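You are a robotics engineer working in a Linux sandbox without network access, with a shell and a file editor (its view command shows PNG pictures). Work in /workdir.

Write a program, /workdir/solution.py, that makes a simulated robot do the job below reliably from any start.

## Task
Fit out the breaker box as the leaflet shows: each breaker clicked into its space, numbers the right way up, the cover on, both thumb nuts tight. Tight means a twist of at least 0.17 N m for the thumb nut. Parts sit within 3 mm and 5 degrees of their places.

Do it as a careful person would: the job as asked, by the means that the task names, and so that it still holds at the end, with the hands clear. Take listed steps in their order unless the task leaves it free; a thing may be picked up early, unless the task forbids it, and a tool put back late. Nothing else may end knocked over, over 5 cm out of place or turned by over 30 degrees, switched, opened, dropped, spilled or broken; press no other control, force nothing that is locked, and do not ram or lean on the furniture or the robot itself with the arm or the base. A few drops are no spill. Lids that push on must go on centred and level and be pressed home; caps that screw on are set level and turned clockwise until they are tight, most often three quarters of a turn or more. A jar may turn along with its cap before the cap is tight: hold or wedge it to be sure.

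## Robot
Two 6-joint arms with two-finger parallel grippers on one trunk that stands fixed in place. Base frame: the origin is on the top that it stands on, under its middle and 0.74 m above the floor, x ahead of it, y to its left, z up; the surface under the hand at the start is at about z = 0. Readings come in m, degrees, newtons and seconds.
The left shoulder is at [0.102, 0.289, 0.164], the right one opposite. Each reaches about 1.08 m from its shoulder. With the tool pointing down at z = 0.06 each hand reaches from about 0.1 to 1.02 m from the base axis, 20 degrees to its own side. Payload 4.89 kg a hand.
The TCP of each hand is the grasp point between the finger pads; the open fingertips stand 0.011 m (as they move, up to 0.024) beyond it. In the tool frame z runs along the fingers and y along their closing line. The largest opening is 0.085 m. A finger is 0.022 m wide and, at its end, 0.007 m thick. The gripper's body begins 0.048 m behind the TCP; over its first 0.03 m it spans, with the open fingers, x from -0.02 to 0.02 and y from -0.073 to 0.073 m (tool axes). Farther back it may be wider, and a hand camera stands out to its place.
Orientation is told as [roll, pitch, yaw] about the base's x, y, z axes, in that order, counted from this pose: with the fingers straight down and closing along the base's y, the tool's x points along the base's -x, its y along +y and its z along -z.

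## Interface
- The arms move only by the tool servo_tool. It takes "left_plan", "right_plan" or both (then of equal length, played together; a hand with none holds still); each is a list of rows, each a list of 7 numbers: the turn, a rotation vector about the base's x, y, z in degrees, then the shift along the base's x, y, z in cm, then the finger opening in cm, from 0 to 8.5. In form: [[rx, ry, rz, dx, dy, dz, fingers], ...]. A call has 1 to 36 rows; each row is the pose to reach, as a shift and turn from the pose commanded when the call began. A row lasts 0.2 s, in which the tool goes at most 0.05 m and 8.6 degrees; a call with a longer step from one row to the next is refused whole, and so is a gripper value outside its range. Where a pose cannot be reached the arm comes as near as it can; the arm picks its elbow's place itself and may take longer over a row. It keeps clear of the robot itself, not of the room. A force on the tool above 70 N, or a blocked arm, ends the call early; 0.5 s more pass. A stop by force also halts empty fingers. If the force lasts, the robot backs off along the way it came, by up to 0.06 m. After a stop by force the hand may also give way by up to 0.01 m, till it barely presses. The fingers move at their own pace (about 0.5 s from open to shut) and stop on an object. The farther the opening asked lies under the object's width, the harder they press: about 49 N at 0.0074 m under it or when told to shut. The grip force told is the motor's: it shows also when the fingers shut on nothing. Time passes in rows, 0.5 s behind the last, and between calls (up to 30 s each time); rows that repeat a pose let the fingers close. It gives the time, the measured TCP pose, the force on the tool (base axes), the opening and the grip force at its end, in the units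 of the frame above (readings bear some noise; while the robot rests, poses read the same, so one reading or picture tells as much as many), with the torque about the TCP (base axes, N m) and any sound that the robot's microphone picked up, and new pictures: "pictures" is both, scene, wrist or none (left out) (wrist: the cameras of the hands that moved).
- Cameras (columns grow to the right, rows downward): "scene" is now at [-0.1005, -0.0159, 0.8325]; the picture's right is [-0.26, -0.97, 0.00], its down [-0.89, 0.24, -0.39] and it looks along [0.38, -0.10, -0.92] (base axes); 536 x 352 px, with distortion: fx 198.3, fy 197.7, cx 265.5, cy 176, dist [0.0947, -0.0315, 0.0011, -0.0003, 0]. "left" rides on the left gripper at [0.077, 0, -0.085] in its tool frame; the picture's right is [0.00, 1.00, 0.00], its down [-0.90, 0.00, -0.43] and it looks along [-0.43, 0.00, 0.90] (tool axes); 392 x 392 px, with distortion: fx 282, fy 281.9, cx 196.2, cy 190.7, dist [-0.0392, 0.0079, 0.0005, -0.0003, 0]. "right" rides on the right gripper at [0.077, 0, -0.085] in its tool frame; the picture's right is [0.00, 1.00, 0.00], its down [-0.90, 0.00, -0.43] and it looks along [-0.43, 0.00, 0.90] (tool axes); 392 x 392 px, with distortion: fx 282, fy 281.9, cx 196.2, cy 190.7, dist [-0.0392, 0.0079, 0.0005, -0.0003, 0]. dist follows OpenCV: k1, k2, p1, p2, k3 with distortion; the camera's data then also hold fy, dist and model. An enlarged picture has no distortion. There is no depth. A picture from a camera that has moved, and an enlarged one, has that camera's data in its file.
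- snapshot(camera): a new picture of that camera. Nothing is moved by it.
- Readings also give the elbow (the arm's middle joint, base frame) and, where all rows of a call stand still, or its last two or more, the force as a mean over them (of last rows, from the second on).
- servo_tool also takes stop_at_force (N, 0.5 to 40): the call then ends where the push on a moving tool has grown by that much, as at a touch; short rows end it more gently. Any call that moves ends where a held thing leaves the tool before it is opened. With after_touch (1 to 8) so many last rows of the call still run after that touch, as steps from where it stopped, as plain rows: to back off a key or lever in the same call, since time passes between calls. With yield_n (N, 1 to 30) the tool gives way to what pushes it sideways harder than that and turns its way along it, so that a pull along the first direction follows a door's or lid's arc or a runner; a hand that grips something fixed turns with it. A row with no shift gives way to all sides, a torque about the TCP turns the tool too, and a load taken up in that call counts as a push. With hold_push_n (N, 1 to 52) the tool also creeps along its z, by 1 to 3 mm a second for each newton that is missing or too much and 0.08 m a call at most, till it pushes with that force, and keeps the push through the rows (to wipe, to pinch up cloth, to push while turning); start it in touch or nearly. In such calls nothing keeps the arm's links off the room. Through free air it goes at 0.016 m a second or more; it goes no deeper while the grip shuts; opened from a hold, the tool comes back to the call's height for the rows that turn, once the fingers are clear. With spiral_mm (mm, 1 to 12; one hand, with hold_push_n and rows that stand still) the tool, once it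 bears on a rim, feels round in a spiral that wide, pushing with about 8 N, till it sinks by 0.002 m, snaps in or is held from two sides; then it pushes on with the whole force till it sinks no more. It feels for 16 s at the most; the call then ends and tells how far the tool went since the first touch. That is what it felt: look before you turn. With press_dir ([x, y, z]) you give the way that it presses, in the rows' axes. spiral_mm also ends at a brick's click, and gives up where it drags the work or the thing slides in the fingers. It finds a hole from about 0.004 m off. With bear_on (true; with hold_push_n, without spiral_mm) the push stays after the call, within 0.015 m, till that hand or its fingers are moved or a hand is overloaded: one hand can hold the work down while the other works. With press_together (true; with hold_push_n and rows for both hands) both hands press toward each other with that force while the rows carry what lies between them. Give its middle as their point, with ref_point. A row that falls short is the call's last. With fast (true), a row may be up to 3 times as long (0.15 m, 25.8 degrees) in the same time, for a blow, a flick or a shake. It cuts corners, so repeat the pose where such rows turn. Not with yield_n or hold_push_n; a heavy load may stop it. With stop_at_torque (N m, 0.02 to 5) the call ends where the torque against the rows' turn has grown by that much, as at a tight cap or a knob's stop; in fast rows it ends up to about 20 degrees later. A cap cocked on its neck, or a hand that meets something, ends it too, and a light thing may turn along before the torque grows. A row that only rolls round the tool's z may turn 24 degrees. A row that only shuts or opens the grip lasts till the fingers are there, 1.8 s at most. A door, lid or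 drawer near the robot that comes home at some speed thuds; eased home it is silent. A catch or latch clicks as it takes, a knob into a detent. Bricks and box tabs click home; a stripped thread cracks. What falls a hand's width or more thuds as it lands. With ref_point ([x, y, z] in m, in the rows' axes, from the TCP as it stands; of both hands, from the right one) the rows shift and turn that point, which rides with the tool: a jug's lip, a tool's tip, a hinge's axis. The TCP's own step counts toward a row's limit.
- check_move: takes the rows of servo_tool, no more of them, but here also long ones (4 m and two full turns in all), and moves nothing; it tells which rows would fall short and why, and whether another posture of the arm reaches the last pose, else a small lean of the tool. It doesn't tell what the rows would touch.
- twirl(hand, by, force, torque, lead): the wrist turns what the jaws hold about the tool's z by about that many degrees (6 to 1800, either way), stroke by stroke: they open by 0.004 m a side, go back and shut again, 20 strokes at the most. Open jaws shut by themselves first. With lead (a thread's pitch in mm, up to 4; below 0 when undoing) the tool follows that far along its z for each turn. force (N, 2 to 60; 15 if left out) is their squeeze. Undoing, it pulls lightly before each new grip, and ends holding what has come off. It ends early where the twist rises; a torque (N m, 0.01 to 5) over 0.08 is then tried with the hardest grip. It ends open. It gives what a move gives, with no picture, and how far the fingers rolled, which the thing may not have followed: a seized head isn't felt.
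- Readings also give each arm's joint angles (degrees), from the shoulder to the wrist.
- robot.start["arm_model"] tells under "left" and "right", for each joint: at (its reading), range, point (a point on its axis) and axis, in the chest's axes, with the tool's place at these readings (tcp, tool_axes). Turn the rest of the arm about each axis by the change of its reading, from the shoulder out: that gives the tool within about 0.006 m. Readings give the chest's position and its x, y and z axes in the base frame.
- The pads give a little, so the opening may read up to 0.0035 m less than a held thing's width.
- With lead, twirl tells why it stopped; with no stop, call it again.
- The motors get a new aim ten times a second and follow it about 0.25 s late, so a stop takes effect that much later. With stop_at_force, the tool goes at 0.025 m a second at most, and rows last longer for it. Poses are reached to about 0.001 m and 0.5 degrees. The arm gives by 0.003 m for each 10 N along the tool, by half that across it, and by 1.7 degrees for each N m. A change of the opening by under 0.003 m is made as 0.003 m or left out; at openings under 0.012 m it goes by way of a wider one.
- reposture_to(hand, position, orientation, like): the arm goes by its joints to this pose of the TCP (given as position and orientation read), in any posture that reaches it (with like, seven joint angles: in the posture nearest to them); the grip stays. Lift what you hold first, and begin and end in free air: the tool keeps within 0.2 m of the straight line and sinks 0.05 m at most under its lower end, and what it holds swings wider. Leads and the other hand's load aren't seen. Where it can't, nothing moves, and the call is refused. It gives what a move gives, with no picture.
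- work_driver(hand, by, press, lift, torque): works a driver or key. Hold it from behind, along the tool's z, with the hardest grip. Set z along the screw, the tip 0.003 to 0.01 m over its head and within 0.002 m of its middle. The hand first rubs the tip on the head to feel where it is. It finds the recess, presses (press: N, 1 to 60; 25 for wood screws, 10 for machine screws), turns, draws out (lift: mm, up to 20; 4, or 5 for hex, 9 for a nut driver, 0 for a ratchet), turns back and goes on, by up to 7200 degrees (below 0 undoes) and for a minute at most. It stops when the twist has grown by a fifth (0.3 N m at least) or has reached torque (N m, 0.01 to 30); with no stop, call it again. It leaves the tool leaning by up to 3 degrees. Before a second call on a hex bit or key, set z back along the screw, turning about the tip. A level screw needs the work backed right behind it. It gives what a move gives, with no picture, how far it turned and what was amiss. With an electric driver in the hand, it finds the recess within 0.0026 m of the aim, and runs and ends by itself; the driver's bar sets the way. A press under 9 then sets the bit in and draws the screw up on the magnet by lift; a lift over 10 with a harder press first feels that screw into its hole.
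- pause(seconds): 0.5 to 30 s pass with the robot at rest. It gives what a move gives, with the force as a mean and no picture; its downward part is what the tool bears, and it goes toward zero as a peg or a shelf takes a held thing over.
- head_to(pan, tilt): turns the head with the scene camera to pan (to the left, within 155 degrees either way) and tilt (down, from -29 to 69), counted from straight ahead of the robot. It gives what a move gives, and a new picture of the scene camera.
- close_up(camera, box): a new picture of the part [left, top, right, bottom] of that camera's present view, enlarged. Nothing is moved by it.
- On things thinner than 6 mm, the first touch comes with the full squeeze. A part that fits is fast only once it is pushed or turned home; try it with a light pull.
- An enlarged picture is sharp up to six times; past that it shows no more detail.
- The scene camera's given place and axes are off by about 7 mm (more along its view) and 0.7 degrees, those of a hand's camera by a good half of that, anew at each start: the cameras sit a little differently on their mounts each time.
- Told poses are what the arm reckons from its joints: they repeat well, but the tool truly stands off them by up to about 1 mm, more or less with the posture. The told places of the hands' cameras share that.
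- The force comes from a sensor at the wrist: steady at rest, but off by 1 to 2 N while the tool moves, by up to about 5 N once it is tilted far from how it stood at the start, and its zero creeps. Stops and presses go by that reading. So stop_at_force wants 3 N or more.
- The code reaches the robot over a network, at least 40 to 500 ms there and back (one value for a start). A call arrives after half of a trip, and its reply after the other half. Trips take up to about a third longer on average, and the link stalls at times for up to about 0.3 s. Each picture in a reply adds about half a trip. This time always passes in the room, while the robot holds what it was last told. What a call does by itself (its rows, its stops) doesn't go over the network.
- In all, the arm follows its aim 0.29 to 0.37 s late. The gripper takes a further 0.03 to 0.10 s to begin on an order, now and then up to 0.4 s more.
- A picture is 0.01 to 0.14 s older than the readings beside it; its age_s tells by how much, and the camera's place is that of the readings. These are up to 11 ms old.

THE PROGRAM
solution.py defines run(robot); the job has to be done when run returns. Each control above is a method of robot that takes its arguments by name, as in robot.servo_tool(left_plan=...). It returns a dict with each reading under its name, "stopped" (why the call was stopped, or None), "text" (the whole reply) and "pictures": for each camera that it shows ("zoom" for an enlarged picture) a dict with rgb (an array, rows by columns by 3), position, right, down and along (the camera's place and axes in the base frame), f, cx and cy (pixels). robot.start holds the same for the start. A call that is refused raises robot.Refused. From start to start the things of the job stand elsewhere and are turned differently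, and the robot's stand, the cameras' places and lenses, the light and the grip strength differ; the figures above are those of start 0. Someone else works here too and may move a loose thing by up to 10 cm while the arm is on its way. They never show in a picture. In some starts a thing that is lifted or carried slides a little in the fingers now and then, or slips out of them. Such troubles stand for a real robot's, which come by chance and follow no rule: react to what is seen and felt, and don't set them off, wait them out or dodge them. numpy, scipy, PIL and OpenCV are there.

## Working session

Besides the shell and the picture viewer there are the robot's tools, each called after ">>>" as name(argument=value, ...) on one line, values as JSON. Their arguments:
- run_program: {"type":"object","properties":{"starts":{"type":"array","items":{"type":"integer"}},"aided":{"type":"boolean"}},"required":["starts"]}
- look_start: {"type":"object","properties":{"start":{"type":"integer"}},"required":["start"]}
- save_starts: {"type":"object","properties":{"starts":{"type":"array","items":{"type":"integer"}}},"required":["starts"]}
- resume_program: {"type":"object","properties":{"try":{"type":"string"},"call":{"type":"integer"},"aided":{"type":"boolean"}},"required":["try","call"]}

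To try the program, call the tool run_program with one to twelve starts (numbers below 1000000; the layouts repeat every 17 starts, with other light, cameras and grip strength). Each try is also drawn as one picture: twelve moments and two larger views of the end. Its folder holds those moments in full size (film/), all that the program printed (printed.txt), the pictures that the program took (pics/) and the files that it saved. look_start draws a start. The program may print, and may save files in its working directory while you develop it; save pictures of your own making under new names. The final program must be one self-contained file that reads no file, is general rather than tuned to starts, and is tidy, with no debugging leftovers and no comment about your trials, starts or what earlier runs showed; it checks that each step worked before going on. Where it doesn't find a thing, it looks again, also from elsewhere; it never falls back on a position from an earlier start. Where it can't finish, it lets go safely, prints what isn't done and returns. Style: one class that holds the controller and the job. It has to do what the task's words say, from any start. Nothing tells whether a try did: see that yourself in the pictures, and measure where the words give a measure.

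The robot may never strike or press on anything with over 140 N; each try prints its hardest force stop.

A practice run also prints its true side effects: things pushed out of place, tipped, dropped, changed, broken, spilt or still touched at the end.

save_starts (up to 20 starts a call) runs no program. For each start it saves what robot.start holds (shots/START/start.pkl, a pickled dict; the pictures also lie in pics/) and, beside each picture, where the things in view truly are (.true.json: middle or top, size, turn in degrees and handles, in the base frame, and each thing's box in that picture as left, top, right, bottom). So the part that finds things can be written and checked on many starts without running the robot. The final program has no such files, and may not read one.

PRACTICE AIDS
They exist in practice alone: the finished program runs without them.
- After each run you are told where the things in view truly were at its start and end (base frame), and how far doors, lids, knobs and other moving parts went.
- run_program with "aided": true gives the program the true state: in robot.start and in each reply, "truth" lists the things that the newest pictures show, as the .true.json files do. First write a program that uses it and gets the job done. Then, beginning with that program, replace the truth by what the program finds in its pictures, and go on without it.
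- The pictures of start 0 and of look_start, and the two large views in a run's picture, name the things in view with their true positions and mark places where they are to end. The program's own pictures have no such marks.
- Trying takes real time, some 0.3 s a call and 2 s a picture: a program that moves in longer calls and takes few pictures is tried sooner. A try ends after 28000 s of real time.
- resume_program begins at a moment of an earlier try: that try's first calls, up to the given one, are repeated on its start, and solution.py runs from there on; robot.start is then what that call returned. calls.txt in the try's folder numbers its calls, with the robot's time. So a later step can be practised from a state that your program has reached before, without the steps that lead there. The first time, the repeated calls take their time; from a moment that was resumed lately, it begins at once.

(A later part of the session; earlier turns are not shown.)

>>> run_program(starts=[212,213,214,215,216,217,218,219,220,221,222,223], aided=true)

```text
start 212: the program ran to its end; ended at 1652 s after 553 calls; force stops 0; side effects: none; picture: runs/028_start212/film.png
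truly, at the start (base frame, m): breaker box middle [0.248, -0.122, 0.034], turned 113.0 degrees; slotted steel cover middle [0.285, -0.431, 0.036], turned -101.0 degrees; ground-fault breaker middle [0.154, 0.107, 0.044], turned -92.0 degrees; single breaker middle [0.229, 0.305, 0.019], turned 88.0 degrees; double breaker middle [0.104, 0.294, 0.033], turned 178.0 degrees; ground-fault breaker middle [0.268, 0.211, 0.044], turned -92.0 degrees; single breaker middle [0.329, 0.088, 0.019], turned -2.0 degrees; single breaker middle [0.156, 0.169, 0.044], turned -92.0 degrees; ground-fault breaker middle [0.259, 0.14, 0.021], turned -174.0 degrees; thumb nut middle [0.176, -0.356, 0.017], turned -17.0 degrees; leaflet middle [0.51, -0.1, 0.133], turned -90.0 degrees; cover board middle [0.256, -0.425, 0.012], turned -101.0 degrees
truly, at the end (base frame, m): breaker box middle [0.247, -0.123, 0.034], turned 113.0 degrees; slotted steel cover middle [0.248, -0.123, 0.07], turned 113.0 degrees; ground-fault breaker middle [0.243, -0.111, 0.046], turned 113.0 degrees; single breaker middle [0.223, -0.064, 0.046], turned 113.0 degrees; double breaker middle [0.257, -0.146, 0.046], turned 113.0 degrees; ground-fault breaker middle [0.282, -0.205, 0.046], turned 113.0 degrees; single breaker middle [0.233, -0.088, 0.046], turned 113.0 degrees; single breaker middle [0.272, -0.181, 0.046], turned 113.0 degrees; ground-fault breaker middle [0.213, -0.041, 0.046], turned 113.0 degrees; thumb nut middle [0.185, -0.149, 0.067], turned 32.0 degrees; thumb nut middle [0.31, -0.096, 0.067], turned 4.0 degrees
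[78 206s] the double can't be set down there as it sits in the fingers
[231 514s] the single has slipped out
[282 638s] the single has slipped out
[424 1032s] the left arm doesn't reach the nut that way
[431 1045s] the left arm fell short of its aim
[439 1061s] the left arm doesn't reach the nut that way
[447 1074s] the left arm doesn't reach the nut that way
Done: the breakers have clicked in, the cover is on and both nuts are tight.

start 213: the program ran to its end; ended at 1673 s after 593 calls; force stops 0; side effects: none; picture: runs/028_start213/film.png
truly, at the start (base frame, m): breaker box middle [0.278, -0.032, 0.034], turned -26.0 degrees; slotted steel cover middle [0.325, -0.404, 0.036], turned -93.0 degrees; ground-fault breaker middle [0.244, 0.197, 0.044], turned -85.0 degrees; single breaker middle [0.372, 0.372, 0.021], turned 43.0 degrees; double breaker middle [0.228, 0.338, 0.034], turned 63.0 degrees; ground-fault breaker middle [0.344, 0.315, 0.044], turned -85.0 degrees; single breaker middle [0.432, 0.251, 0.016], turned 5.0 degrees; single breaker middle [0.238, 0.258, 0.044], turned -85.0 degrees; ground-fault breaker middle [0.349, 0.257, 0.044], turned -85.0 degrees; thumb nut middle [0.186, -0.293, 0.017], turned -32.0 degrees; thumb nut middle [0.076, -0.291, 0.008], turned -39.0 degrees; leaflet middle [0.554, -0.073, 0.133], turned -91.0 degrees; breaker board middle [0.292, 0.281, 0.005], turned -85.0 degrees
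truly, at the end (base frame, m): breaker box middle [0.277, -0.032, 0.034], turned -26.0 degrees; slotted steel cover middle [0.278, -0.032, 0.07], turned -26.0 degrees; ground-fault breaker middle [0.357, -0.071, 0.046], turned -26.0 degrees; single breaker middle [0.335, -0.06, 0.046], turned -26.0 degrees; double breaker middle [0.255, -0.021, 0.046], turned -26.0 degrees; ground-fault breaker middle [0.198, 0.007, 0.046], turned -26.0 degrees; single breaker middle [0.312, -0.049, 0.046], turned -26.0 degrees; single breaker middle [0.22, -0.004, 0.046], turned -26.0 degrees; ground-fault breaker middle [0.289, -0.038, 0.046], turned -26.0 degrees; thumb nut middle [0.307, 0.029, 0.067], turned -75.0 degrees; thumb nut middle [0.248, -0.093, 0.067], turned -62.0 degrees
[59 168s] the double has slipped out
[236 532s] the single has slipped out
[279 631s] the single has slipped out
[303 694s] the single has slipped out
[401 912s] the nut has slipped out
[423 998s] the left arm fell short of its aim
[437 1019s] the nut has slipped out
[460 1100s] the left arm doesn't reach the nut that way
[467 1114s] the left arm fell short of its aim
[472 1121s] the left arm fell short of its aim
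[477 1129s] the left arm fell short of its aim
[484 1140s] the left arm fell short of its aim
[489 1148s] the left arm fell short of its aim
[497 1161s] the left arm doesn't reach the nut that way
Done: the breakers have clicked in, the cover is on and both nuts are tight.

start 214: the program ran to its end; ended at 1253 s after 457 calls; force stops 0; side effects: none; picture: runs/028_start214/film.png
truly, at the start (base frame, m): breaker box middle [0.291, -0.021, 0.034], turned -162.0 degrees; slotted steel cover middle [0.332, -0.284, 0.036], turned -91.0 degrees; ground-fault breaker middle [0.244, 0.175, 0.021], turned -142.0 degrees; single breaker middle [0.33, 0.396, 0.017], turned 90.0 degrees; double breaker middle [0.201, 0.32, 0.034], turned 165.0 degrees; ground-fault breaker middle [0.341, 0.263, 0.021], turned -85.0 degrees; single breaker middle [0.386, 0.166, 0.021], turned -53.0 degrees; single breaker middle [0.23, 0.242, 0.044], turned -90.0 degrees; ground-fault breaker middle [0.418, 0.243, 0.013], turned -3.0 degrees; thumb nut middle [0.114, -0.248, 0.008], turned 177.0 degrees; leaflet middle [0.56, -0.05, 0.133], turned -90.0 degrees; cover board middle [0.302, -0.283, 0.012], turned -91.0 degrees
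truly, at the end (base frame, m): breaker box middle [0.29, -0.02, 0.034], turned -162.0 degrees; slotted steel cover middle [0.29, -0.02, 0.07], turned -162.0 degrees; ground-fault breaker middle [0.205, -0.047, 0.046], turned -162.0 degrees; single breaker middle [0.229, -0.04, 0.046], turned -162.0 degrees; double breaker middle [0.314, -0.013, 0.046], turned -162.0 degrees; ground-fault breaker middle [0.374, 0.007, 0.046], turned -162.0 degrees; single breaker middle [0.253, -0.032, 0.046], turned -162.0 degrees; single breaker middle [0.35, -0.001, 0.046], turned -162.0 degrees; ground-fault breaker middle [0.278, -0.024, 0.046], turned -162.0 degrees; thumb nut middle [0.31, -0.085, 0.067], turned 156.0 degrees; thumb nut middle [0.269, 0.044, 0.067], turned 6.0 degrees
[325 664s] a finger met something on its way to the single
Done: the breakers have clicked in, the cover is on and both nuts are tight.

start 215: the program ran to its end; ended at 1200 s after 390 calls; force stops 0; side effects: none; picture: runs/028_start215/film.png
truly, at the start (base frame, m): breaker box middle [0.272, -0.022, 0.034], turned -167.0 degrees; slotted steel cover middle [0.336, -0.356, 0.036], turned -103.0 degrees; ground-fault breaker middle [0.241, 0.187, 0.044], turned -93.0 degrees; single breaker middle [0.409, 0.391, 0.018], turned 87.0 degrees; ground-fault breaker middle [0.357, 0.29, 0.044], turned -93.0 degrees; single breaker middle [0.371, 0.164, 0.021], turned -83.0 degrees; single breaker middle [0.244, 0.249, 0.044], turned -93.0 degrees; ground-fault breaker middle [0.424, 0.217, 0.018], turned -3.0 degrees; thumb nut middle [0.007, -0.266, 0.008], turned -26.0 degrees; thumb nut middle [0.201, -0.394, 0.017], turned -163.0 degrees; leaflet middle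 [0.56, -0.05, 0.133], turned -90.0 degrees; cover board middle [0.307, -0.349, 0.012], turned -103.0 degrees; breaker board middle [0.3, 0.264, 0.005], turned -93.0 degrees
truly, at the end (base frame, m): breaker box middle [0.271, -0.021, 0.034], turned -167.0 degrees; slotted steel cover middle [0.271, -0.021, 0.07], turned -167.0 degrees; ground-fault breaker middle [0.259, -0.024, 0.046], turned -167.0 degrees; single breaker middle [0.209, -0.036, 0.046], turned -167.0 degrees; double breaker middle [0.296, -0.016, 0.046], turned -167.0 degrees; ground-fault breaker middle [0.358, -0.001, 0.046], turned -167.0 degrees; single breaker middle [0.234, -0.03, 0.046], turned -167.0 degrees; single breaker middle [0.333, -0.007, 0.046], turned -167.0 degrees; ground-fault breaker middle [0.185, -0.041, 0.046], turned -168.0 degrees; thumb nut middle [0.287, -0.088, 0.067], turned -19.0 degrees; thumb nut middle [0.256, 0.045, 0.067], turned -162.0 degrees
Done: the breakers have clicked in, the cover is on and both nuts are tight.

start 216: the program ran to its end; ended at 1435 s after 468 calls; force stops 0; side effects: none; picture: runs/028_start216/film.png
truly, at the start (base frame, m): breaker box middle [0.271, -0.056, 0.034], turned 162.0 degrees; slotted steel cover middle [0.324, -0.387, 0.036], turned -83.0 degrees; ground-fault breaker middle [0.239, 0.178, 0.044], turned -84.0 degrees; single breaker middle [0.288, 0.37, 0.021], turned 96.0 degrees; double breaker middle [0.151, 0.304, 0.03], turned -174.0 degrees; ground-fault breaker middle [0.337, 0.299, 0.044], turned -84.0 degrees; single breaker middle [0.334, 0.166, 0.021], turned -86.0 degrees; single breaker middle [0.233, 0.24, 0.044], turned -84.0 degrees; ground-fault breaker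 middle [0.343, 0.241, 0.044], turned -84.0 degrees; thumb nut middle [0.15, -0.231, 0.008], turned 57.0 degrees; thumb nut middle [0.044, -0.231, 0.008], turned -119.0 degrees; leaflet middle [0.544, -0.053, 0.133], turned -90.0 degrees; cover board middle [0.294, -0.391, 0.012], turned -83.0 degrees; work light cord middle [0.819, -0.436, 0.052]
truly, at the end (base frame, m): breaker box middle [0.269, -0.056, 0.034], turned 162.0 degrees; slotted steel cover middle [0.269, -0.056, 0.07], turned 162.0 degrees; ground-fault breaker middle [0.185, -0.029, 0.046], turned 163.0 degrees; single breaker middle [0.209, -0.037, 0.046], turned 162.0 degrees; double breaker middle [0.294, -0.063, 0.046], turned 162.0 degrees; ground-fault breaker middle [0.354, -0.083, 0.046], turned 163.0 degrees; single breaker middle [0.233, -0.044, 0.046], turned 163.0 degrees; single breaker middle [0.33, -0.075, 0.046], turned 163.0 degrees; ground-fault breaker middle [0.257, -0.052, 0.046], turned 163.0 degrees; thumb nut middle [0.249, -0.121, 0.067], turned 41.0 degrees; thumb nut middle [0.29, 0.009, 0.067], turned 100.0 degrees
[73 193s] the double has slipped out
[166 387s] the ground-fault has slipped out
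[402 1060s] the nut has slipped out
Done: the breakers have clicked in, the cover is on and both nuts are tight.

start 217: the program ran to its end; ended at 1011 s after 349 calls; force stops 0; side effects: none; picture: runs/028_start217/film.png
truly, at the start (base frame, m): breaker box middle [0.313, 0.043, 0.034], turned 5.0 degrees; slotted steel cover middle [0.343, -0.291, 0.036], turned -91.0 degrees; ground-fault breaker middle [0.23, 0.18, 0.044], turned -90.0 degrees; single breaker middle [0.403, 0.387, 0.018], turned 43.0 degrees; ground-fault breaker middle [0.417, 0.271, 0.018], turned 0.0 degrees; single breaker middle [0.34, 0.174, 0.044], turned -90.0 degrees; single breaker middle [0.23, 0.242, 0.044], turned -90.0 degrees; ground-fault breaker middle [0.34, 0.231, 0.044], turned -90.0 degrees; thumb nut middle [0.123, -0.221, 0.008], turned -31.0 degrees; thumb nut middle [0.221, -0.232, 0.017], turned -8.0 degrees; leaflet middle [0.56, -0.05, 0.133], turned -90.0 degrees; cover board middle [0.313, -0.29, 0.012], turned -91.0 degrees; breaker board middle [0.285, 0.26, 0.005], turned -90.0 degrees
truly, at the end (base frame, m): breaker box middle [0.312, 0.043, 0.034], turned 5.0 degrees; slotted steel cover middle [0.312, 0.043, 0.07], turned 5.0 degrees; ground-fault breaker middle [0.223, 0.035, 0.046], turned 5.0 degrees; single breaker middle [0.375, 0.049, 0.046], turned 5.0 degrees; double breaker middle [0.287, 0.041, 0.046], turned 5.0 degrees; ground-fault breaker middle [0.4, 0.052, 0.046], turned 5.0 degrees; single breaker middle [0.35, 0.047, 0.046], turned 5.0 degrees; single breaker middle [0.249, 0.037, 0.046], turned 5.0 degrees; ground-fault breaker middle [0.325, 0.044, 0.046], turned 6.0 degrees; thumb nut middle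 [0.318, -0.025, 0.067], turned -10.0 degrees; thumb nut middle [0.306, 0.111, 0.067], turned -19.0 degrees
Done: the breakers have clicked in, the cover is on and both nuts are tight.

start 218: the program ran to its end; ended at 1261 s after 378 calls; force stops 0; side effects: none; picture: runs/028_start218/film.png
truly, at the start (base frame, m): breaker box middle [0.308, 0.008, 0.034], turned 169.0 degrees; slotted steel cover middle [0.316, -0.293, 0.036], turned -83.0 degrees; ground-fault breaker middle [0.21, 0.271, 0.044], turned -94.0 degrees; single breaker middle [0.332, 0.428, 0.044], turned -94.0 degrees; double breaker middle [0.205, 0.424, 0.034], turned 55.0 degrees; ground-fault breaker middle [0.328, 0.372, 0.044], turned -94.0 degrees; single breaker middle [0.319, 0.257, 0.044], turned -94.0 degrees; single breaker middle [0.215, 0.333, 0.044], turned -94.0 degrees; ground-fault breaker middle [0.299, 0.316, 0.021], turned 129.0 degrees; thumb nut middle [0.113, -0.18, 0.008], turned 155.0 degrees; thumb nut middle [0.018, -0.206, 0.008], turned 38.0 degrees; breaker board middle [0.271, 0.347, 0.005], turned -94.0 degrees; leaflet middle [0.56, 0.05, 0.133], turned -90.0 degrees
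truly, at the end (base frame, m): breaker box middle [0.306, 0.009, 0.034], turned 169.0 degrees; slotted steel cover middle [0.306, 0.008, 0.07], turned 169.0 degrees; ground-fault breaker middle [0.294, 0.011, 0.046], turned 169.0 degrees; single breaker middle [0.269, 0.016, 0.046], turned 169.0 degrees; double breaker middle [0.331, 0.004, 0.046], turned 169.0 degrees; ground-fault breaker middle [0.393, -0.009, 0.046], turned 169.0 degrees; single breaker middle [0.368, -0.004, 0.046], turned 169.0 degrees; single breaker middle [0.244, 0.021, 0.046], turned 169.0 degrees; ground-fault breaker middle [0.219, 0.026, 0.046], turned 169.0 degrees; thumb nut middle [0.293, -0.058, 0.067], turned 149.0 degrees; thumb nut middle [0.319, 0.075, 0.067], turned 56.0 degrees
Done: the breakers have clicked in, the cover is on and both nuts are tight.

start 219: the program ran to its end; ended at 2354 s after 609 calls; force stops 0; side effects: none; picture: runs/028_start219/film.png
truly, at the start (base frame, m): breaker box middle [0.278, 0.049, 0.034], turned -77.0 degrees; slotted steel cover middle [0.333, -0.274, 0.036], turned -92.0 degrees; ground-fault breaker middle [0.232, 0.265, 0.044], turned -91.0 degrees; single breaker middle [0.417, 0.464, 0.018], turned 35.0 degrees; ground-fault breaker middle [0.345, 0.371, 0.044], turned -91.0 degrees; single breaker middle [0.367, 0.257, 0.021], turned 158.0 degrees; single breaker middle [0.245, 0.326, 0.021], turned -2.0 degrees; ground-fault breaker middle [0.343, 0.313, 0.044], turned -91.0 degrees; thumb nut middle [0.15, -0.188, 0.008], turned 109.0 degrees; thumb nut middle [0.215, -0.333, 0.017], turned -120.0 degrees; cover board middle [0.303, -0.274, 0.012], turned -92.0 degrees; work light cord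 middle [0.819, -0.336, 0.052]; leaflet middle [0.551, 0.051, 0.133], turned -91.0 degrees
truly, at the end (base frame, m): breaker box middle [0.277, 0.049, 0.034], turned -77.0 degrees; slotted steel cover middle [0.277, 0.049, 0.07], turned -78.0 degrees; ground-fault breaker middle [0.258, 0.135, 0.046], turned -78.0 degrees; single breaker middle [0.263, 0.111, 0.046], turned -77.0 degrees; double breaker middle [0.272, 0.073, 0.046], turned -77.0 degrees; ground-fault breaker middle [0.28, 0.036, 0.046], turned -77.0 degrees; single breaker middle [0.286, 0.011, 0.046], turned -77.0 degrees; single breaker middle [0.291, -0.013, 0.046], turned -77.0 degrees; ground-fault breaker middle [0.297, -0.038, 0.046], turned -78.0 degrees; thumb nut middle [0.344, 0.064, 0.067], turned 131.0 degrees; thumb nut middle [0.215, -0.333, 0.017], turned -120.0 degrees
[159 350s] the single has been moved
[362 964s] no hand can take hold of the nut
[394 1143s] no hand can take hold of the nut
[408 1234s] no hand can take hold of the nut
[416 1285s] the left arm was stopped on its way
[418 1289s] the left arm was stopped on its way
[431 1346s] no hand can take hold of the nut
[445 1437s] no hand can take hold of the nut
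[458 1526s] no hand can take hold of the nut
[490 1696s] no hand can take hold of the nut
[504 1787s] no hand can take hold of the nut
[518 1879s] no hand can take hold of the nut
Stopped, as no way was found to bring the nut to its place. Not done: the lower nut.

start 220: the program ran to its end; ended at 1296 s after 480 calls; force stops 0; side effects: none; picture: runs/028_start220/film.png
truly, at the start (base frame, m): breaker box middle [0.304, -0.029, 0.034], turned -105.0 degrees; slotted steel cover middle [0.347, -0.369, 0.036], turned -92.0 degrees; ground-fault breaker middle [0.225, 0.163, 0.044], turned -88.0 degrees; single breaker middle [0.332, 0.367, 0.019], turned 92.0 degrees; double breaker middle [0.149, 0.295, 0.03], turned -178.0 degrees; ground-fault breaker middle [0.295, 0.286, 0.021], turned 144.0 degrees; single breaker middle [0.41, 0.17, 0.018], turned 2.0 degrees; single breaker middle [0.222, 0.225, 0.044], turned -88.0 degrees; ground-fault breaker middle [0.333, 0.218, 0.044], turned -88.0 degrees; thumb nut middle [0.147, -0.319, 0.008], turned -102.0 degrees; leaflet middle [0.56, -0.05, 0.133], turned -90.0 degrees; breaker board middle [0.277, 0.245, 0.005], turned -88.0 degrees
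truly, at the end (base frame, m): breaker box middle [0.304, -0.029, 0.034], turned -105.0 degrees; slotted steel cover middle [0.305, -0.029, 0.07], turned -105.0 degrees; ground-fault breaker middle [0.327, 0.057, 0.046], turned -105.0 degrees; single breaker middle [0.288, -0.09, 0.046], turned -105.0 degrees; double breaker middle [0.31, -0.004, 0.046], turned -105.0 degrees; ground-fault breaker middle [0.281, -0.115, 0.046], turned -105.0 degrees; single breaker middle [0.294, -0.066, 0.046], turned -105.0 degrees; single breaker middle [0.32, 0.032, 0.046], turned -105.0 degrees; ground-fault breaker middle [0.301, -0.041, 0.046], turned -105.0 degrees; thumb nut middle [0.238, -0.012, 0.067], turned 130.0 degrees; thumb nut middle [0.37, -0.046, 0.067], turned -6.0 degrees
[377 750s] the left arm doesn't reach the nut that way
[412 981s] the right arm doesn't reach the nut that way
[420 995s] the right arm doesn't reach the nut that way
[422 998s] the right arm fell short of its aim
[428 1010s] the right arm doesn't reach the nut that way
Done: the breakers have clicked in, the cover is on and both nuts are tight.

start 221: the program ran to its end; ended at 1206 s after 449 calls; force stops 0; side effects: none; picture: runs/028_start221/film.png
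truly, at the start (base frame, m): breaker box middle [0.256, -0.09, 0.034], turned -87.0 degrees; slotted steel cover middle [0.298, -0.455, 0.036], turned -95.0 degrees; ground-fault breaker middle [0.156, 0.144, 0.044], turned -93.0 degrees; single breaker middle [0.343, 0.349, 0.017], turned 55.0 degrees; double breaker middle [0.156, 0.287, 0.034], turned 166.0 degrees; ground-fault breaker middle [0.285, 0.269, 0.021], turned 39.0 degrees; single breaker middle [0.341, 0.132, 0.018], turned -3.0 degrees; single breaker middle [0.132, 0.212, 0.021], turned 140.0 degrees; ground-fault breaker middle [0.269, 0.189, 0.044], turned -93.0 degrees; thumb nut middle [0.122, -0.283, 0.008], turned 161.0 degrees; leaflet middle [0.51, -0.1, 0.133], turned -90.0 degrees
truly, at the end (base frame, m): breaker box middle [0.255, -0.089, 0.034], turned -87.0 degrees; slotted steel cover middle [0.255, -0.09, 0.07], turned -87.0 degrees; ground-fault breaker middle [0.25, 0.0, 0.046], turned -87.0 degrees; single breaker middle [0.259, -0.152, 0.046], turned -86.0 degrees; double breaker middle [0.254, -0.064, 0.046], turned -86.0 degrees; ground-fault breaker middle [0.261, -0.178, 0.046], turned -86.0 degrees; single breaker middle [0.258, -0.127, 0.046], turned -86.0 degrees; single breaker middle [0.252, -0.026, 0.046], turned -87.0 degrees; ground-fault breaker middle [0.256, -0.102, 0.046], turned -86.0 degrees; thumb nut middle [0.323, -0.085, 0.067], turned 160.0 degrees; thumb nut middle [0.188, -0.093, 0.067], turned 142.0 degrees
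[380 902s] the left arm fell short of its aim
[388 912s] the left arm doesn't reach the nut that way
[395 922s] the left arm fell short of its aim
Done: the breakers have clicked in, the cover is on and both nuts are tight.

start 222: the program ran to its end; ended at 1221 s after 432 calls; force stops 0; side effects: none; picture: runs/028_start222/film.png
truly, at the start (base frame, m): breaker box middle [0.262, -0.005, 0.034], turned 38.0 degrees; slotted steel cover middle [0.334, -0.343, 0.036], turned -85.0 degrees; ground-fault breaker middle [0.199, 0.206, 0.021], turned -108.0 degrees; single breaker middle [0.309, 0.437, 0.018], turned 95.0 degrees; ground-fault breaker middle [0.366, 0.389, 0.021], turned 84.0 degrees; single breaker middle [0.34, 0.224, 0.044], turned -90.0 degrees; single breaker middle [0.207, 0.291, 0.021], turned 120.0 degrees; ground-fault breaker middle [0.427, 0.296, 0.017], turned 0.0 degrees; thumb nut middle [0.022, -0.204, 0.008], turned 52.0 degrees; leaflet middle [0.56, 0.0, 0.133], turned -90.0 degrees
truly, at the end (base frame, m): breaker box middle [0.261, -0.005, 0.034], turned 37.0 degrees; slotted steel cover middle [0.26, -0.004, 0.07], turned 37.0 degrees; ground-fault breaker middle [0.332, 0.049, 0.046], turned 37.0 degrees; single breaker middle [0.291, 0.018, 0.046], turned 37.0 degrees; double breaker middle [0.24, -0.02, 0.046], turned 37.0 degrees; ground-fault breaker middle [0.271, 0.003, 0.046], turned 37.0 degrees; single breaker middle [0.21, -0.043, 0.046], turned 37.0 degrees; single breaker middle [0.311, 0.034, 0.046], turned 37.0 degrees; ground-fault breaker middle [0.19, -0.059, 0.046], turned 38.0 degrees; thumb nut middle [0.22, 0.049, 0.067], turned 82.0 degrees; thumb nut middle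 [0.302, -0.059, 0.067], turned 180.0 degrees
Done: the breakers have clicked in, the cover is on and both nuts are tight.

start 223: the program ran to its end; ended at 1483 s after 481 calls; force stops 0; side effects: none; picture: runs/028_start223/film.png
truly, at the start (base frame, m): breaker box middle [0.278, -0.056, 0.034], turned -153.0 degrees; slotted steel cover middle [0.342, -0.345, 0.036], turned -92.0 degrees; ground-fault breaker middle [0.23, 0.18, 0.044], turned -90.0 degrees; single breaker middle [0.413, 0.404, 0.012], turned -73.0 degrees; double breaker middle [0.255, 0.348, 0.034], turned 90.0 degrees; ground-fault breaker middle [0.362, 0.281, 0.021], turned -72.0 degrees; single breaker middle [0.316, 0.138, 0.019], turned -90.0 degrees; single breaker middle [0.24, 0.255, 0.021], turned 106.0 degrees; ground-fault breaker middle [0.34, 0.231, 0.044], turned -90.0 degrees; thumb nut middle [0.15, -0.249, 0.008], turned 6.0 degrees; thumb nut middle [0.198, -0.41, 0.017], turned 160.0 degrees; leaflet middle [0.546, 0.0, 0.133], turned -90.0 degrees; breaker board middle [0.285, 0.26, 0.005], turned -90.0 degrees
truly, at the end (base frame, m): breaker box middle [0.277, -0.055, 0.034], turned -153.0 degrees; slotted steel cover middle [0.277, -0.056, 0.07], turned -152.0 degrees; ground-fault breaker middle [0.356, -0.014, 0.046], turned -152.0 degrees; single breaker middle [0.243, -0.073, 0.046], turned -153.0 degrees; double breaker middle [0.3, -0.043, 0.046], turned -153.0 degrees; ground-fault breaker middle [0.198, -0.096, 0.046], turned -153.0 degrees; single breaker middle [0.333, -0.026, 0.046], turned -153.0 degrees; single breaker middle [0.221, -0.084, 0.046], turned -153.0 degrees; ground-fault breaker middle [0.266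, -0.061, 0.046], turned -153.0 degrees; thumb nut middle [0.308, -0.115, 0.067], turned -19.0 degrees; thumb nut middle [0.246, 0.005, 0.067], turned 130.0 degrees
[182 414s] the ground-fault has slipped out
Done: the breakers have clicked in, the cover is on and both nuts are tight.
```

```bash
cd /workdir; ls runs | tail -30; wc -l src/*.py; cat tmp/lg.sh
```

```text
022_start49
022_start50
023_start200
023_start201
023_start202
023_start203
023_start204
023_start205
023_start206
023_start207
023_start208
023_start209
023_start210
023_start211
024_start201
025_start201
026_start201
027_start204
028_start212
028_start213
028_start214
028_start215
028_start216
028_start217
028_start218
028_start219
028_start220
028_start221
028_start222
028_start223
   454 src/10_core.py
   163 src/20_models.py
   124 src/30_look.py
   220 src/40_fit.py
   265 src/50_find.py
   212 src/60_grasp.py
   241 src/70_handle.py
   157 src/80_job.py
  1836 total
#!/bin/bash
# lg.sh run from to
awk -v a=$2 -v b=$3 '{ if (match($0,/\[[0-9]+ [0-9]+s\]/)) { split(substr($0,RSTART+1,RLENGTH-2),p," "); n=p[1] } if (n>=a && n<=b) print }' runs/$1/log.txt | grep -v "^  File\|^    [a-z^~]\|^Traceback\|^Runtime\|^ *\^\|^ *~\|^$" | cut -c1-${4:-260}
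```

```bash
cd /workdir; tmp/lg.sh 028_start219 290 430 220 | grep -v "^      \*" | head -220
```

```text
[293 626s] plan right cover@[332.6, -274.7, 36.9] tilt 0 w3 lean 0 SEAT cpu 0.0
   box v86 0.85/549 change [-0.3, -1.3, -0.0] 0.13
   hover 0.98/190 v 87
   grip v88 0.96/84 marks 80 change [-0.4, 0.1, -0.1] [-0.0, 0.0, 0.0] open 2.9
   load v89 0.92/80 change [0.0, 0.1, 2.3] [-0.9, 0.2, 0.0] vs ideal [0.1, 0.3, 2.7] [-1.0, 0.2, 0.0] open 3.1
   refit cover@[277.1, 48.6, 70.4] tilt 0 True 0.93/656 0.93/656 0.93/656 v [90, 91] moved 0.5
   confirm cover True seat [277.4, 48.9, 70.6]
[314 664s] === install nut [0.0, 68.0, 58.0] real 1457
[314 664s] plan right nut@[147.8, -186.7, 9.2] tilt 0 w25 lean 0 SEAT cpu 0.2
   refit nut@[150.1, -188.5, 8.1] tilt 0 True 0.94/148 0.94/148 0.67/180 v [92, 93] moved 3.1
[318 672s] plan right nut@[150.1, -188.5, 8.1] tilt 0 w25 lean 0 SEAT cpu 0.2
   hover 1.00/73 v 94
   grip v95 0.96/61 marks 59 change [0.4, 0.0, -0.1] [0.0, -0.0, -0.0] open 24.5
   load v96 1.00/59 change [-0.2, -0.0, 0.2] [0.0, -0.1, -0.0] vs ideal [-0.0, 0.0, 0.4] [0.0, -0.2, -0.0] open 24.5
   box v96 0.89/387 change [0.2, -0.3, -0.0] 0.08
   confirm nut True seat [343.5, 63.7, 66.6]
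[340 876s] === install nut [0.0, -68.0, 58.0] real 2041
[340 876s] plan right nut@[260.4, -591.7, 16.1] tilt 90 w25 lean 30 to [260.0, -566.0] lean 60 up 1 cpu 1.5
   refit nut@[260.4, -591.7, 16.1] tilt 90 False 0.25/151 0.27/144 0.16/132 v [97, 98] moved 0.0
[344 892s] detect  1 v [97, 98] []
[346 897s] detect  1 v [99] ['nut@[258.6, -588.8, 16.2] tilt 90']
[346 897s] plan right nut@[258.6, -588.8, 16.2] tilt 90 w25 lean 30 to [260.0, -566.0] lean 60 up 1 cpu 2.0
   refit nut@[258.6, -588.8, 16.2] tilt 90 False 0.41/102 0.39/103 0.35/106 v [100, 101] moved 0.0
[350 908s] detect  1 v [100, 101] []
[358 928s] detect FALLEN ['nut'] [0.117, 0.437, -0.111, 0.209] cpu 22 1 v [102, 103, 104, 105] ['nut@[343.4, 62.9, 66.6] tilt 0']
[358 928s] plan NONE ['nut@[343.4, 62.9, 66.6] tilt 0']
   refit nut@[343.9, 64.0, 66.3] tilt 0 True 0.85/33 0.91/33 0.43/89 v [106, 107] moved 1.3
[362 964s] plan NONE ['nut@[343.9, 64.0, 66.3] tilt 0']
[362 964s] MISHAP no hand can take hold of the nut  v 107 lost [344.0, 64.0, 66.0]
[372 1020s] detect FALLEN ['nut'] [0.184, 0.504, -0.096, 0.224] cpu 17 1 v [108, 109, 110, 111] ['nut@[343.8, 62.9, 66.3] tilt 0']
[372 1020s] plan NONE ['nut@[343.8, 62.9, 66.3] tilt 0']
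   refit nut@[343.8, 62.9, 66.3] tilt 0 None 1.00/18 v [112, 113] moved 0.0
[376 1056s] detect  1 v [112, 113] []
[378 1065s] detect  1 v [114] ['nut@[219.7, -564.2, 15.5] tilt 90']
[378 1065s] plan right nut@[219.7, -564.2, 15.5] tilt 90 w25 lean 15 to [300.0, -458.0] lean 15 up 0 cpu 10.8
   refit nut@[219.7, -564.2, 15.5] tilt 90 False 0.21/153 0.22/153 0.23/146 v [115, 116] moved 0.0
[382 1086s] detect  1 v [115, 116] []
[390 1107s] detect FALLEN ['nut'] [0.117, 0.437, -0.111, 0.209] cpu 21 1 v [117, 118, 119, 120] ['nut@[343.7, 62.9, 66.4] tilt 0']
[390 1107s] plan NONE ['nut@[343.7, 62.9, 66.4] tilt 0']
   refit nut@[343.8, 63.8, 66.8] tilt 0 True 0.94/35 0.94/34 0.46/90 v [121, 122] moved 0.9
[394 1143s] plan NONE ['nut@[343.8, 63.8, 66.8] tilt 0']
[394 1143s] MISHAP no hand can take hold of the nut  v 122 lost [344.0, 64.0, 67.0]
[404 1199s] detect FALLEN ['nut'] [0.184, 0.504, -0.096, 0.224] cpu 18 1 v [123, 124, 125, 126] ['nut@[343.9, 62.8, 66.3] tilt 15']
[404 1199s] plan NONE ['nut@[343.9, 62.8, 66.3] tilt 15']
   refit nut@[345.3, 61.3, 65.4] tilt 14 True 0.52/67 0.51/82 0.36/134 v [127, 128] moved 2.2
[408 1234s] plan NONE ['nut@[345.3, 61.3, 65.4] tilt 14']
[408 1234s] MISHAP no hand can take hold of the nut  v 128 lost [345.0, 61.0, 65.0]
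[416 1285s] MISHAP the left arm was stopped on its way  v 131 lost [345.0, 61.0, 65.0]
[418 1289s] MISHAP the left arm was stopped on its way  v 131 lost [345.0, 61.0, 65.0]
[427 1311s] detect FALLEN ['nut'] [0.185, 0.505, -0.099, 0.221] cpu 13 1 v [132, 133, 134, 135] ['nut@[343.4, 63.1, 72.4] tilt 180']
[427 1311s] plan NONE ['nut@[343.4, 63.1, 72.4] tilt 180']
   refit nut@[343.7, 63.8, 66.4] tilt 0 True 0.43/87 0.42/86 1.00/30 v [136, 137] moved 6.1
```

```bash
cd /workdir; tmp/lg.sh 028_start219 0 60 260 | head -80; cat runs/028_start219/printed.txt | tail -30
```

```text
[6 16s] detect  1 v [1] ['leaflet@[530.0, 54.3, 135.2] tilt 61']
[7 16s] detect  1 v [2] ['box@[291.0, 44.3, 27.5] tilt 0']
[18 48s] calibrate right True 0.91/2201 0.60/2180 0.91/2203 best 0.91 of 4 [277.7, 48.8, 0.7] -77.2
[30 86s] calibrate left True 0.88/2298 0.55/2307 0.88/2298 best 0.88 of 4 [278.1, 49.0, 0.6] -77.61
[35 101s] detect  3 v [14] ['nut@[147.8, -186.7, 9.2] tilt 0', 'cover@[329.6, -273.9, 37.6] tilt 0', 'nut@[260.4, -591.7, 16.1] tilt 90']
[36 101s] detect  7 v [15] ['single@[244.4, 325.1, 24.5] tilt 91', 'single@[372.1, 258.1, 15.7] tilt 90', 'ground-fault@[234.9, 267.0, 41.9] tilt 0', 'double@[204.7, 447.5, 29.0] tilt 90', 'ground-fault@[347.2, 314.6, 40.8] tilt 0', 'ground-fault@[349.1, 372.6
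[42 121s] detect  7 v [15, 16, 17, 18] ['ground-fault@[232.2, 266.2, 44.8] tilt 0', 'single@[245.3, 326.9, 23.0] tilt 90', 'ground-fault@[344.7, 371.2, 44.0] tilt 0', 'single@[418.0, 463.0, 16.6] tilt 91', 'double@[199.1, 443.5, 34.0] tilt 92', 'ground-fault@[
[42 121s] === install double [-25.4, 0.0, 11.0] real 284
[42 121s] plan left double@[199.1, 443.5, 34.0] tilt 92 w44 lean 62 to [580.0, 454.0] lean 30 up 1 cpu 0.6
   refit single@[244.1, 325.0, 21.1] tilt 90 True 0.89/252 0.89/252 0.90/250 v [19, 20] moved 2.9
   refit double@[199.3, 442.1, 32.7] tilt 90 True 0.73/359 0.74/366 0.81/378 v [19, 20] moved 1.9
[46 138s] plan left double@[199.3, 442.1, 32.7] tilt 90 w44 lean 68 to [580.0, 454.0] lean 23 up 1 cpu 0.7
   hover 0.80/213 v 21
   grip v22 0.76/177 marks 169 change [0.5, 0.3, 0.0] [0.0, 0.0, 0.0] open 43.9
   load v23 0.95/169 change [-0.1, 0.0, 0.1] [-0.0, -0.1, -0.0] vs ideal [0.4, 0.3, -0.1] [0.0, -0.0, 0.0] open 43.9
      * [59 165s] servo_tool left p [580.6, 453.8, 73.2] F [0.2, -0.4, -2.2] T [0.06, 0.04, 0.02] open 43.9 ["stopped in row 9 (left hand): the force on the tool changed by as much as was asked; the commanded pose now lies on the row's line, as far along as th
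[159 350s] the single has been moved
[362 964s] no hand can take hold of the nut
[394 1143s] no hand can take hold of the nut
[408 1234s] no hand can take hold of the nut
[416 1285s] the left arm was stopped on its way
[418 1289s] the left arm was stopped on its way
[431 1346s] no hand can take hold of the nut
[445 1437s] no hand can take hold of the nut
[458 1526s] no hand can take hold of the nut
[490 1696s] no hand can take hold of the nut
[504 1787s] no hand can take hold of the nut
[518 1879s] no hand can take hold of the nut
Stopped, as no way was found to bring the nut to its place. Not done: the lower nut.
```

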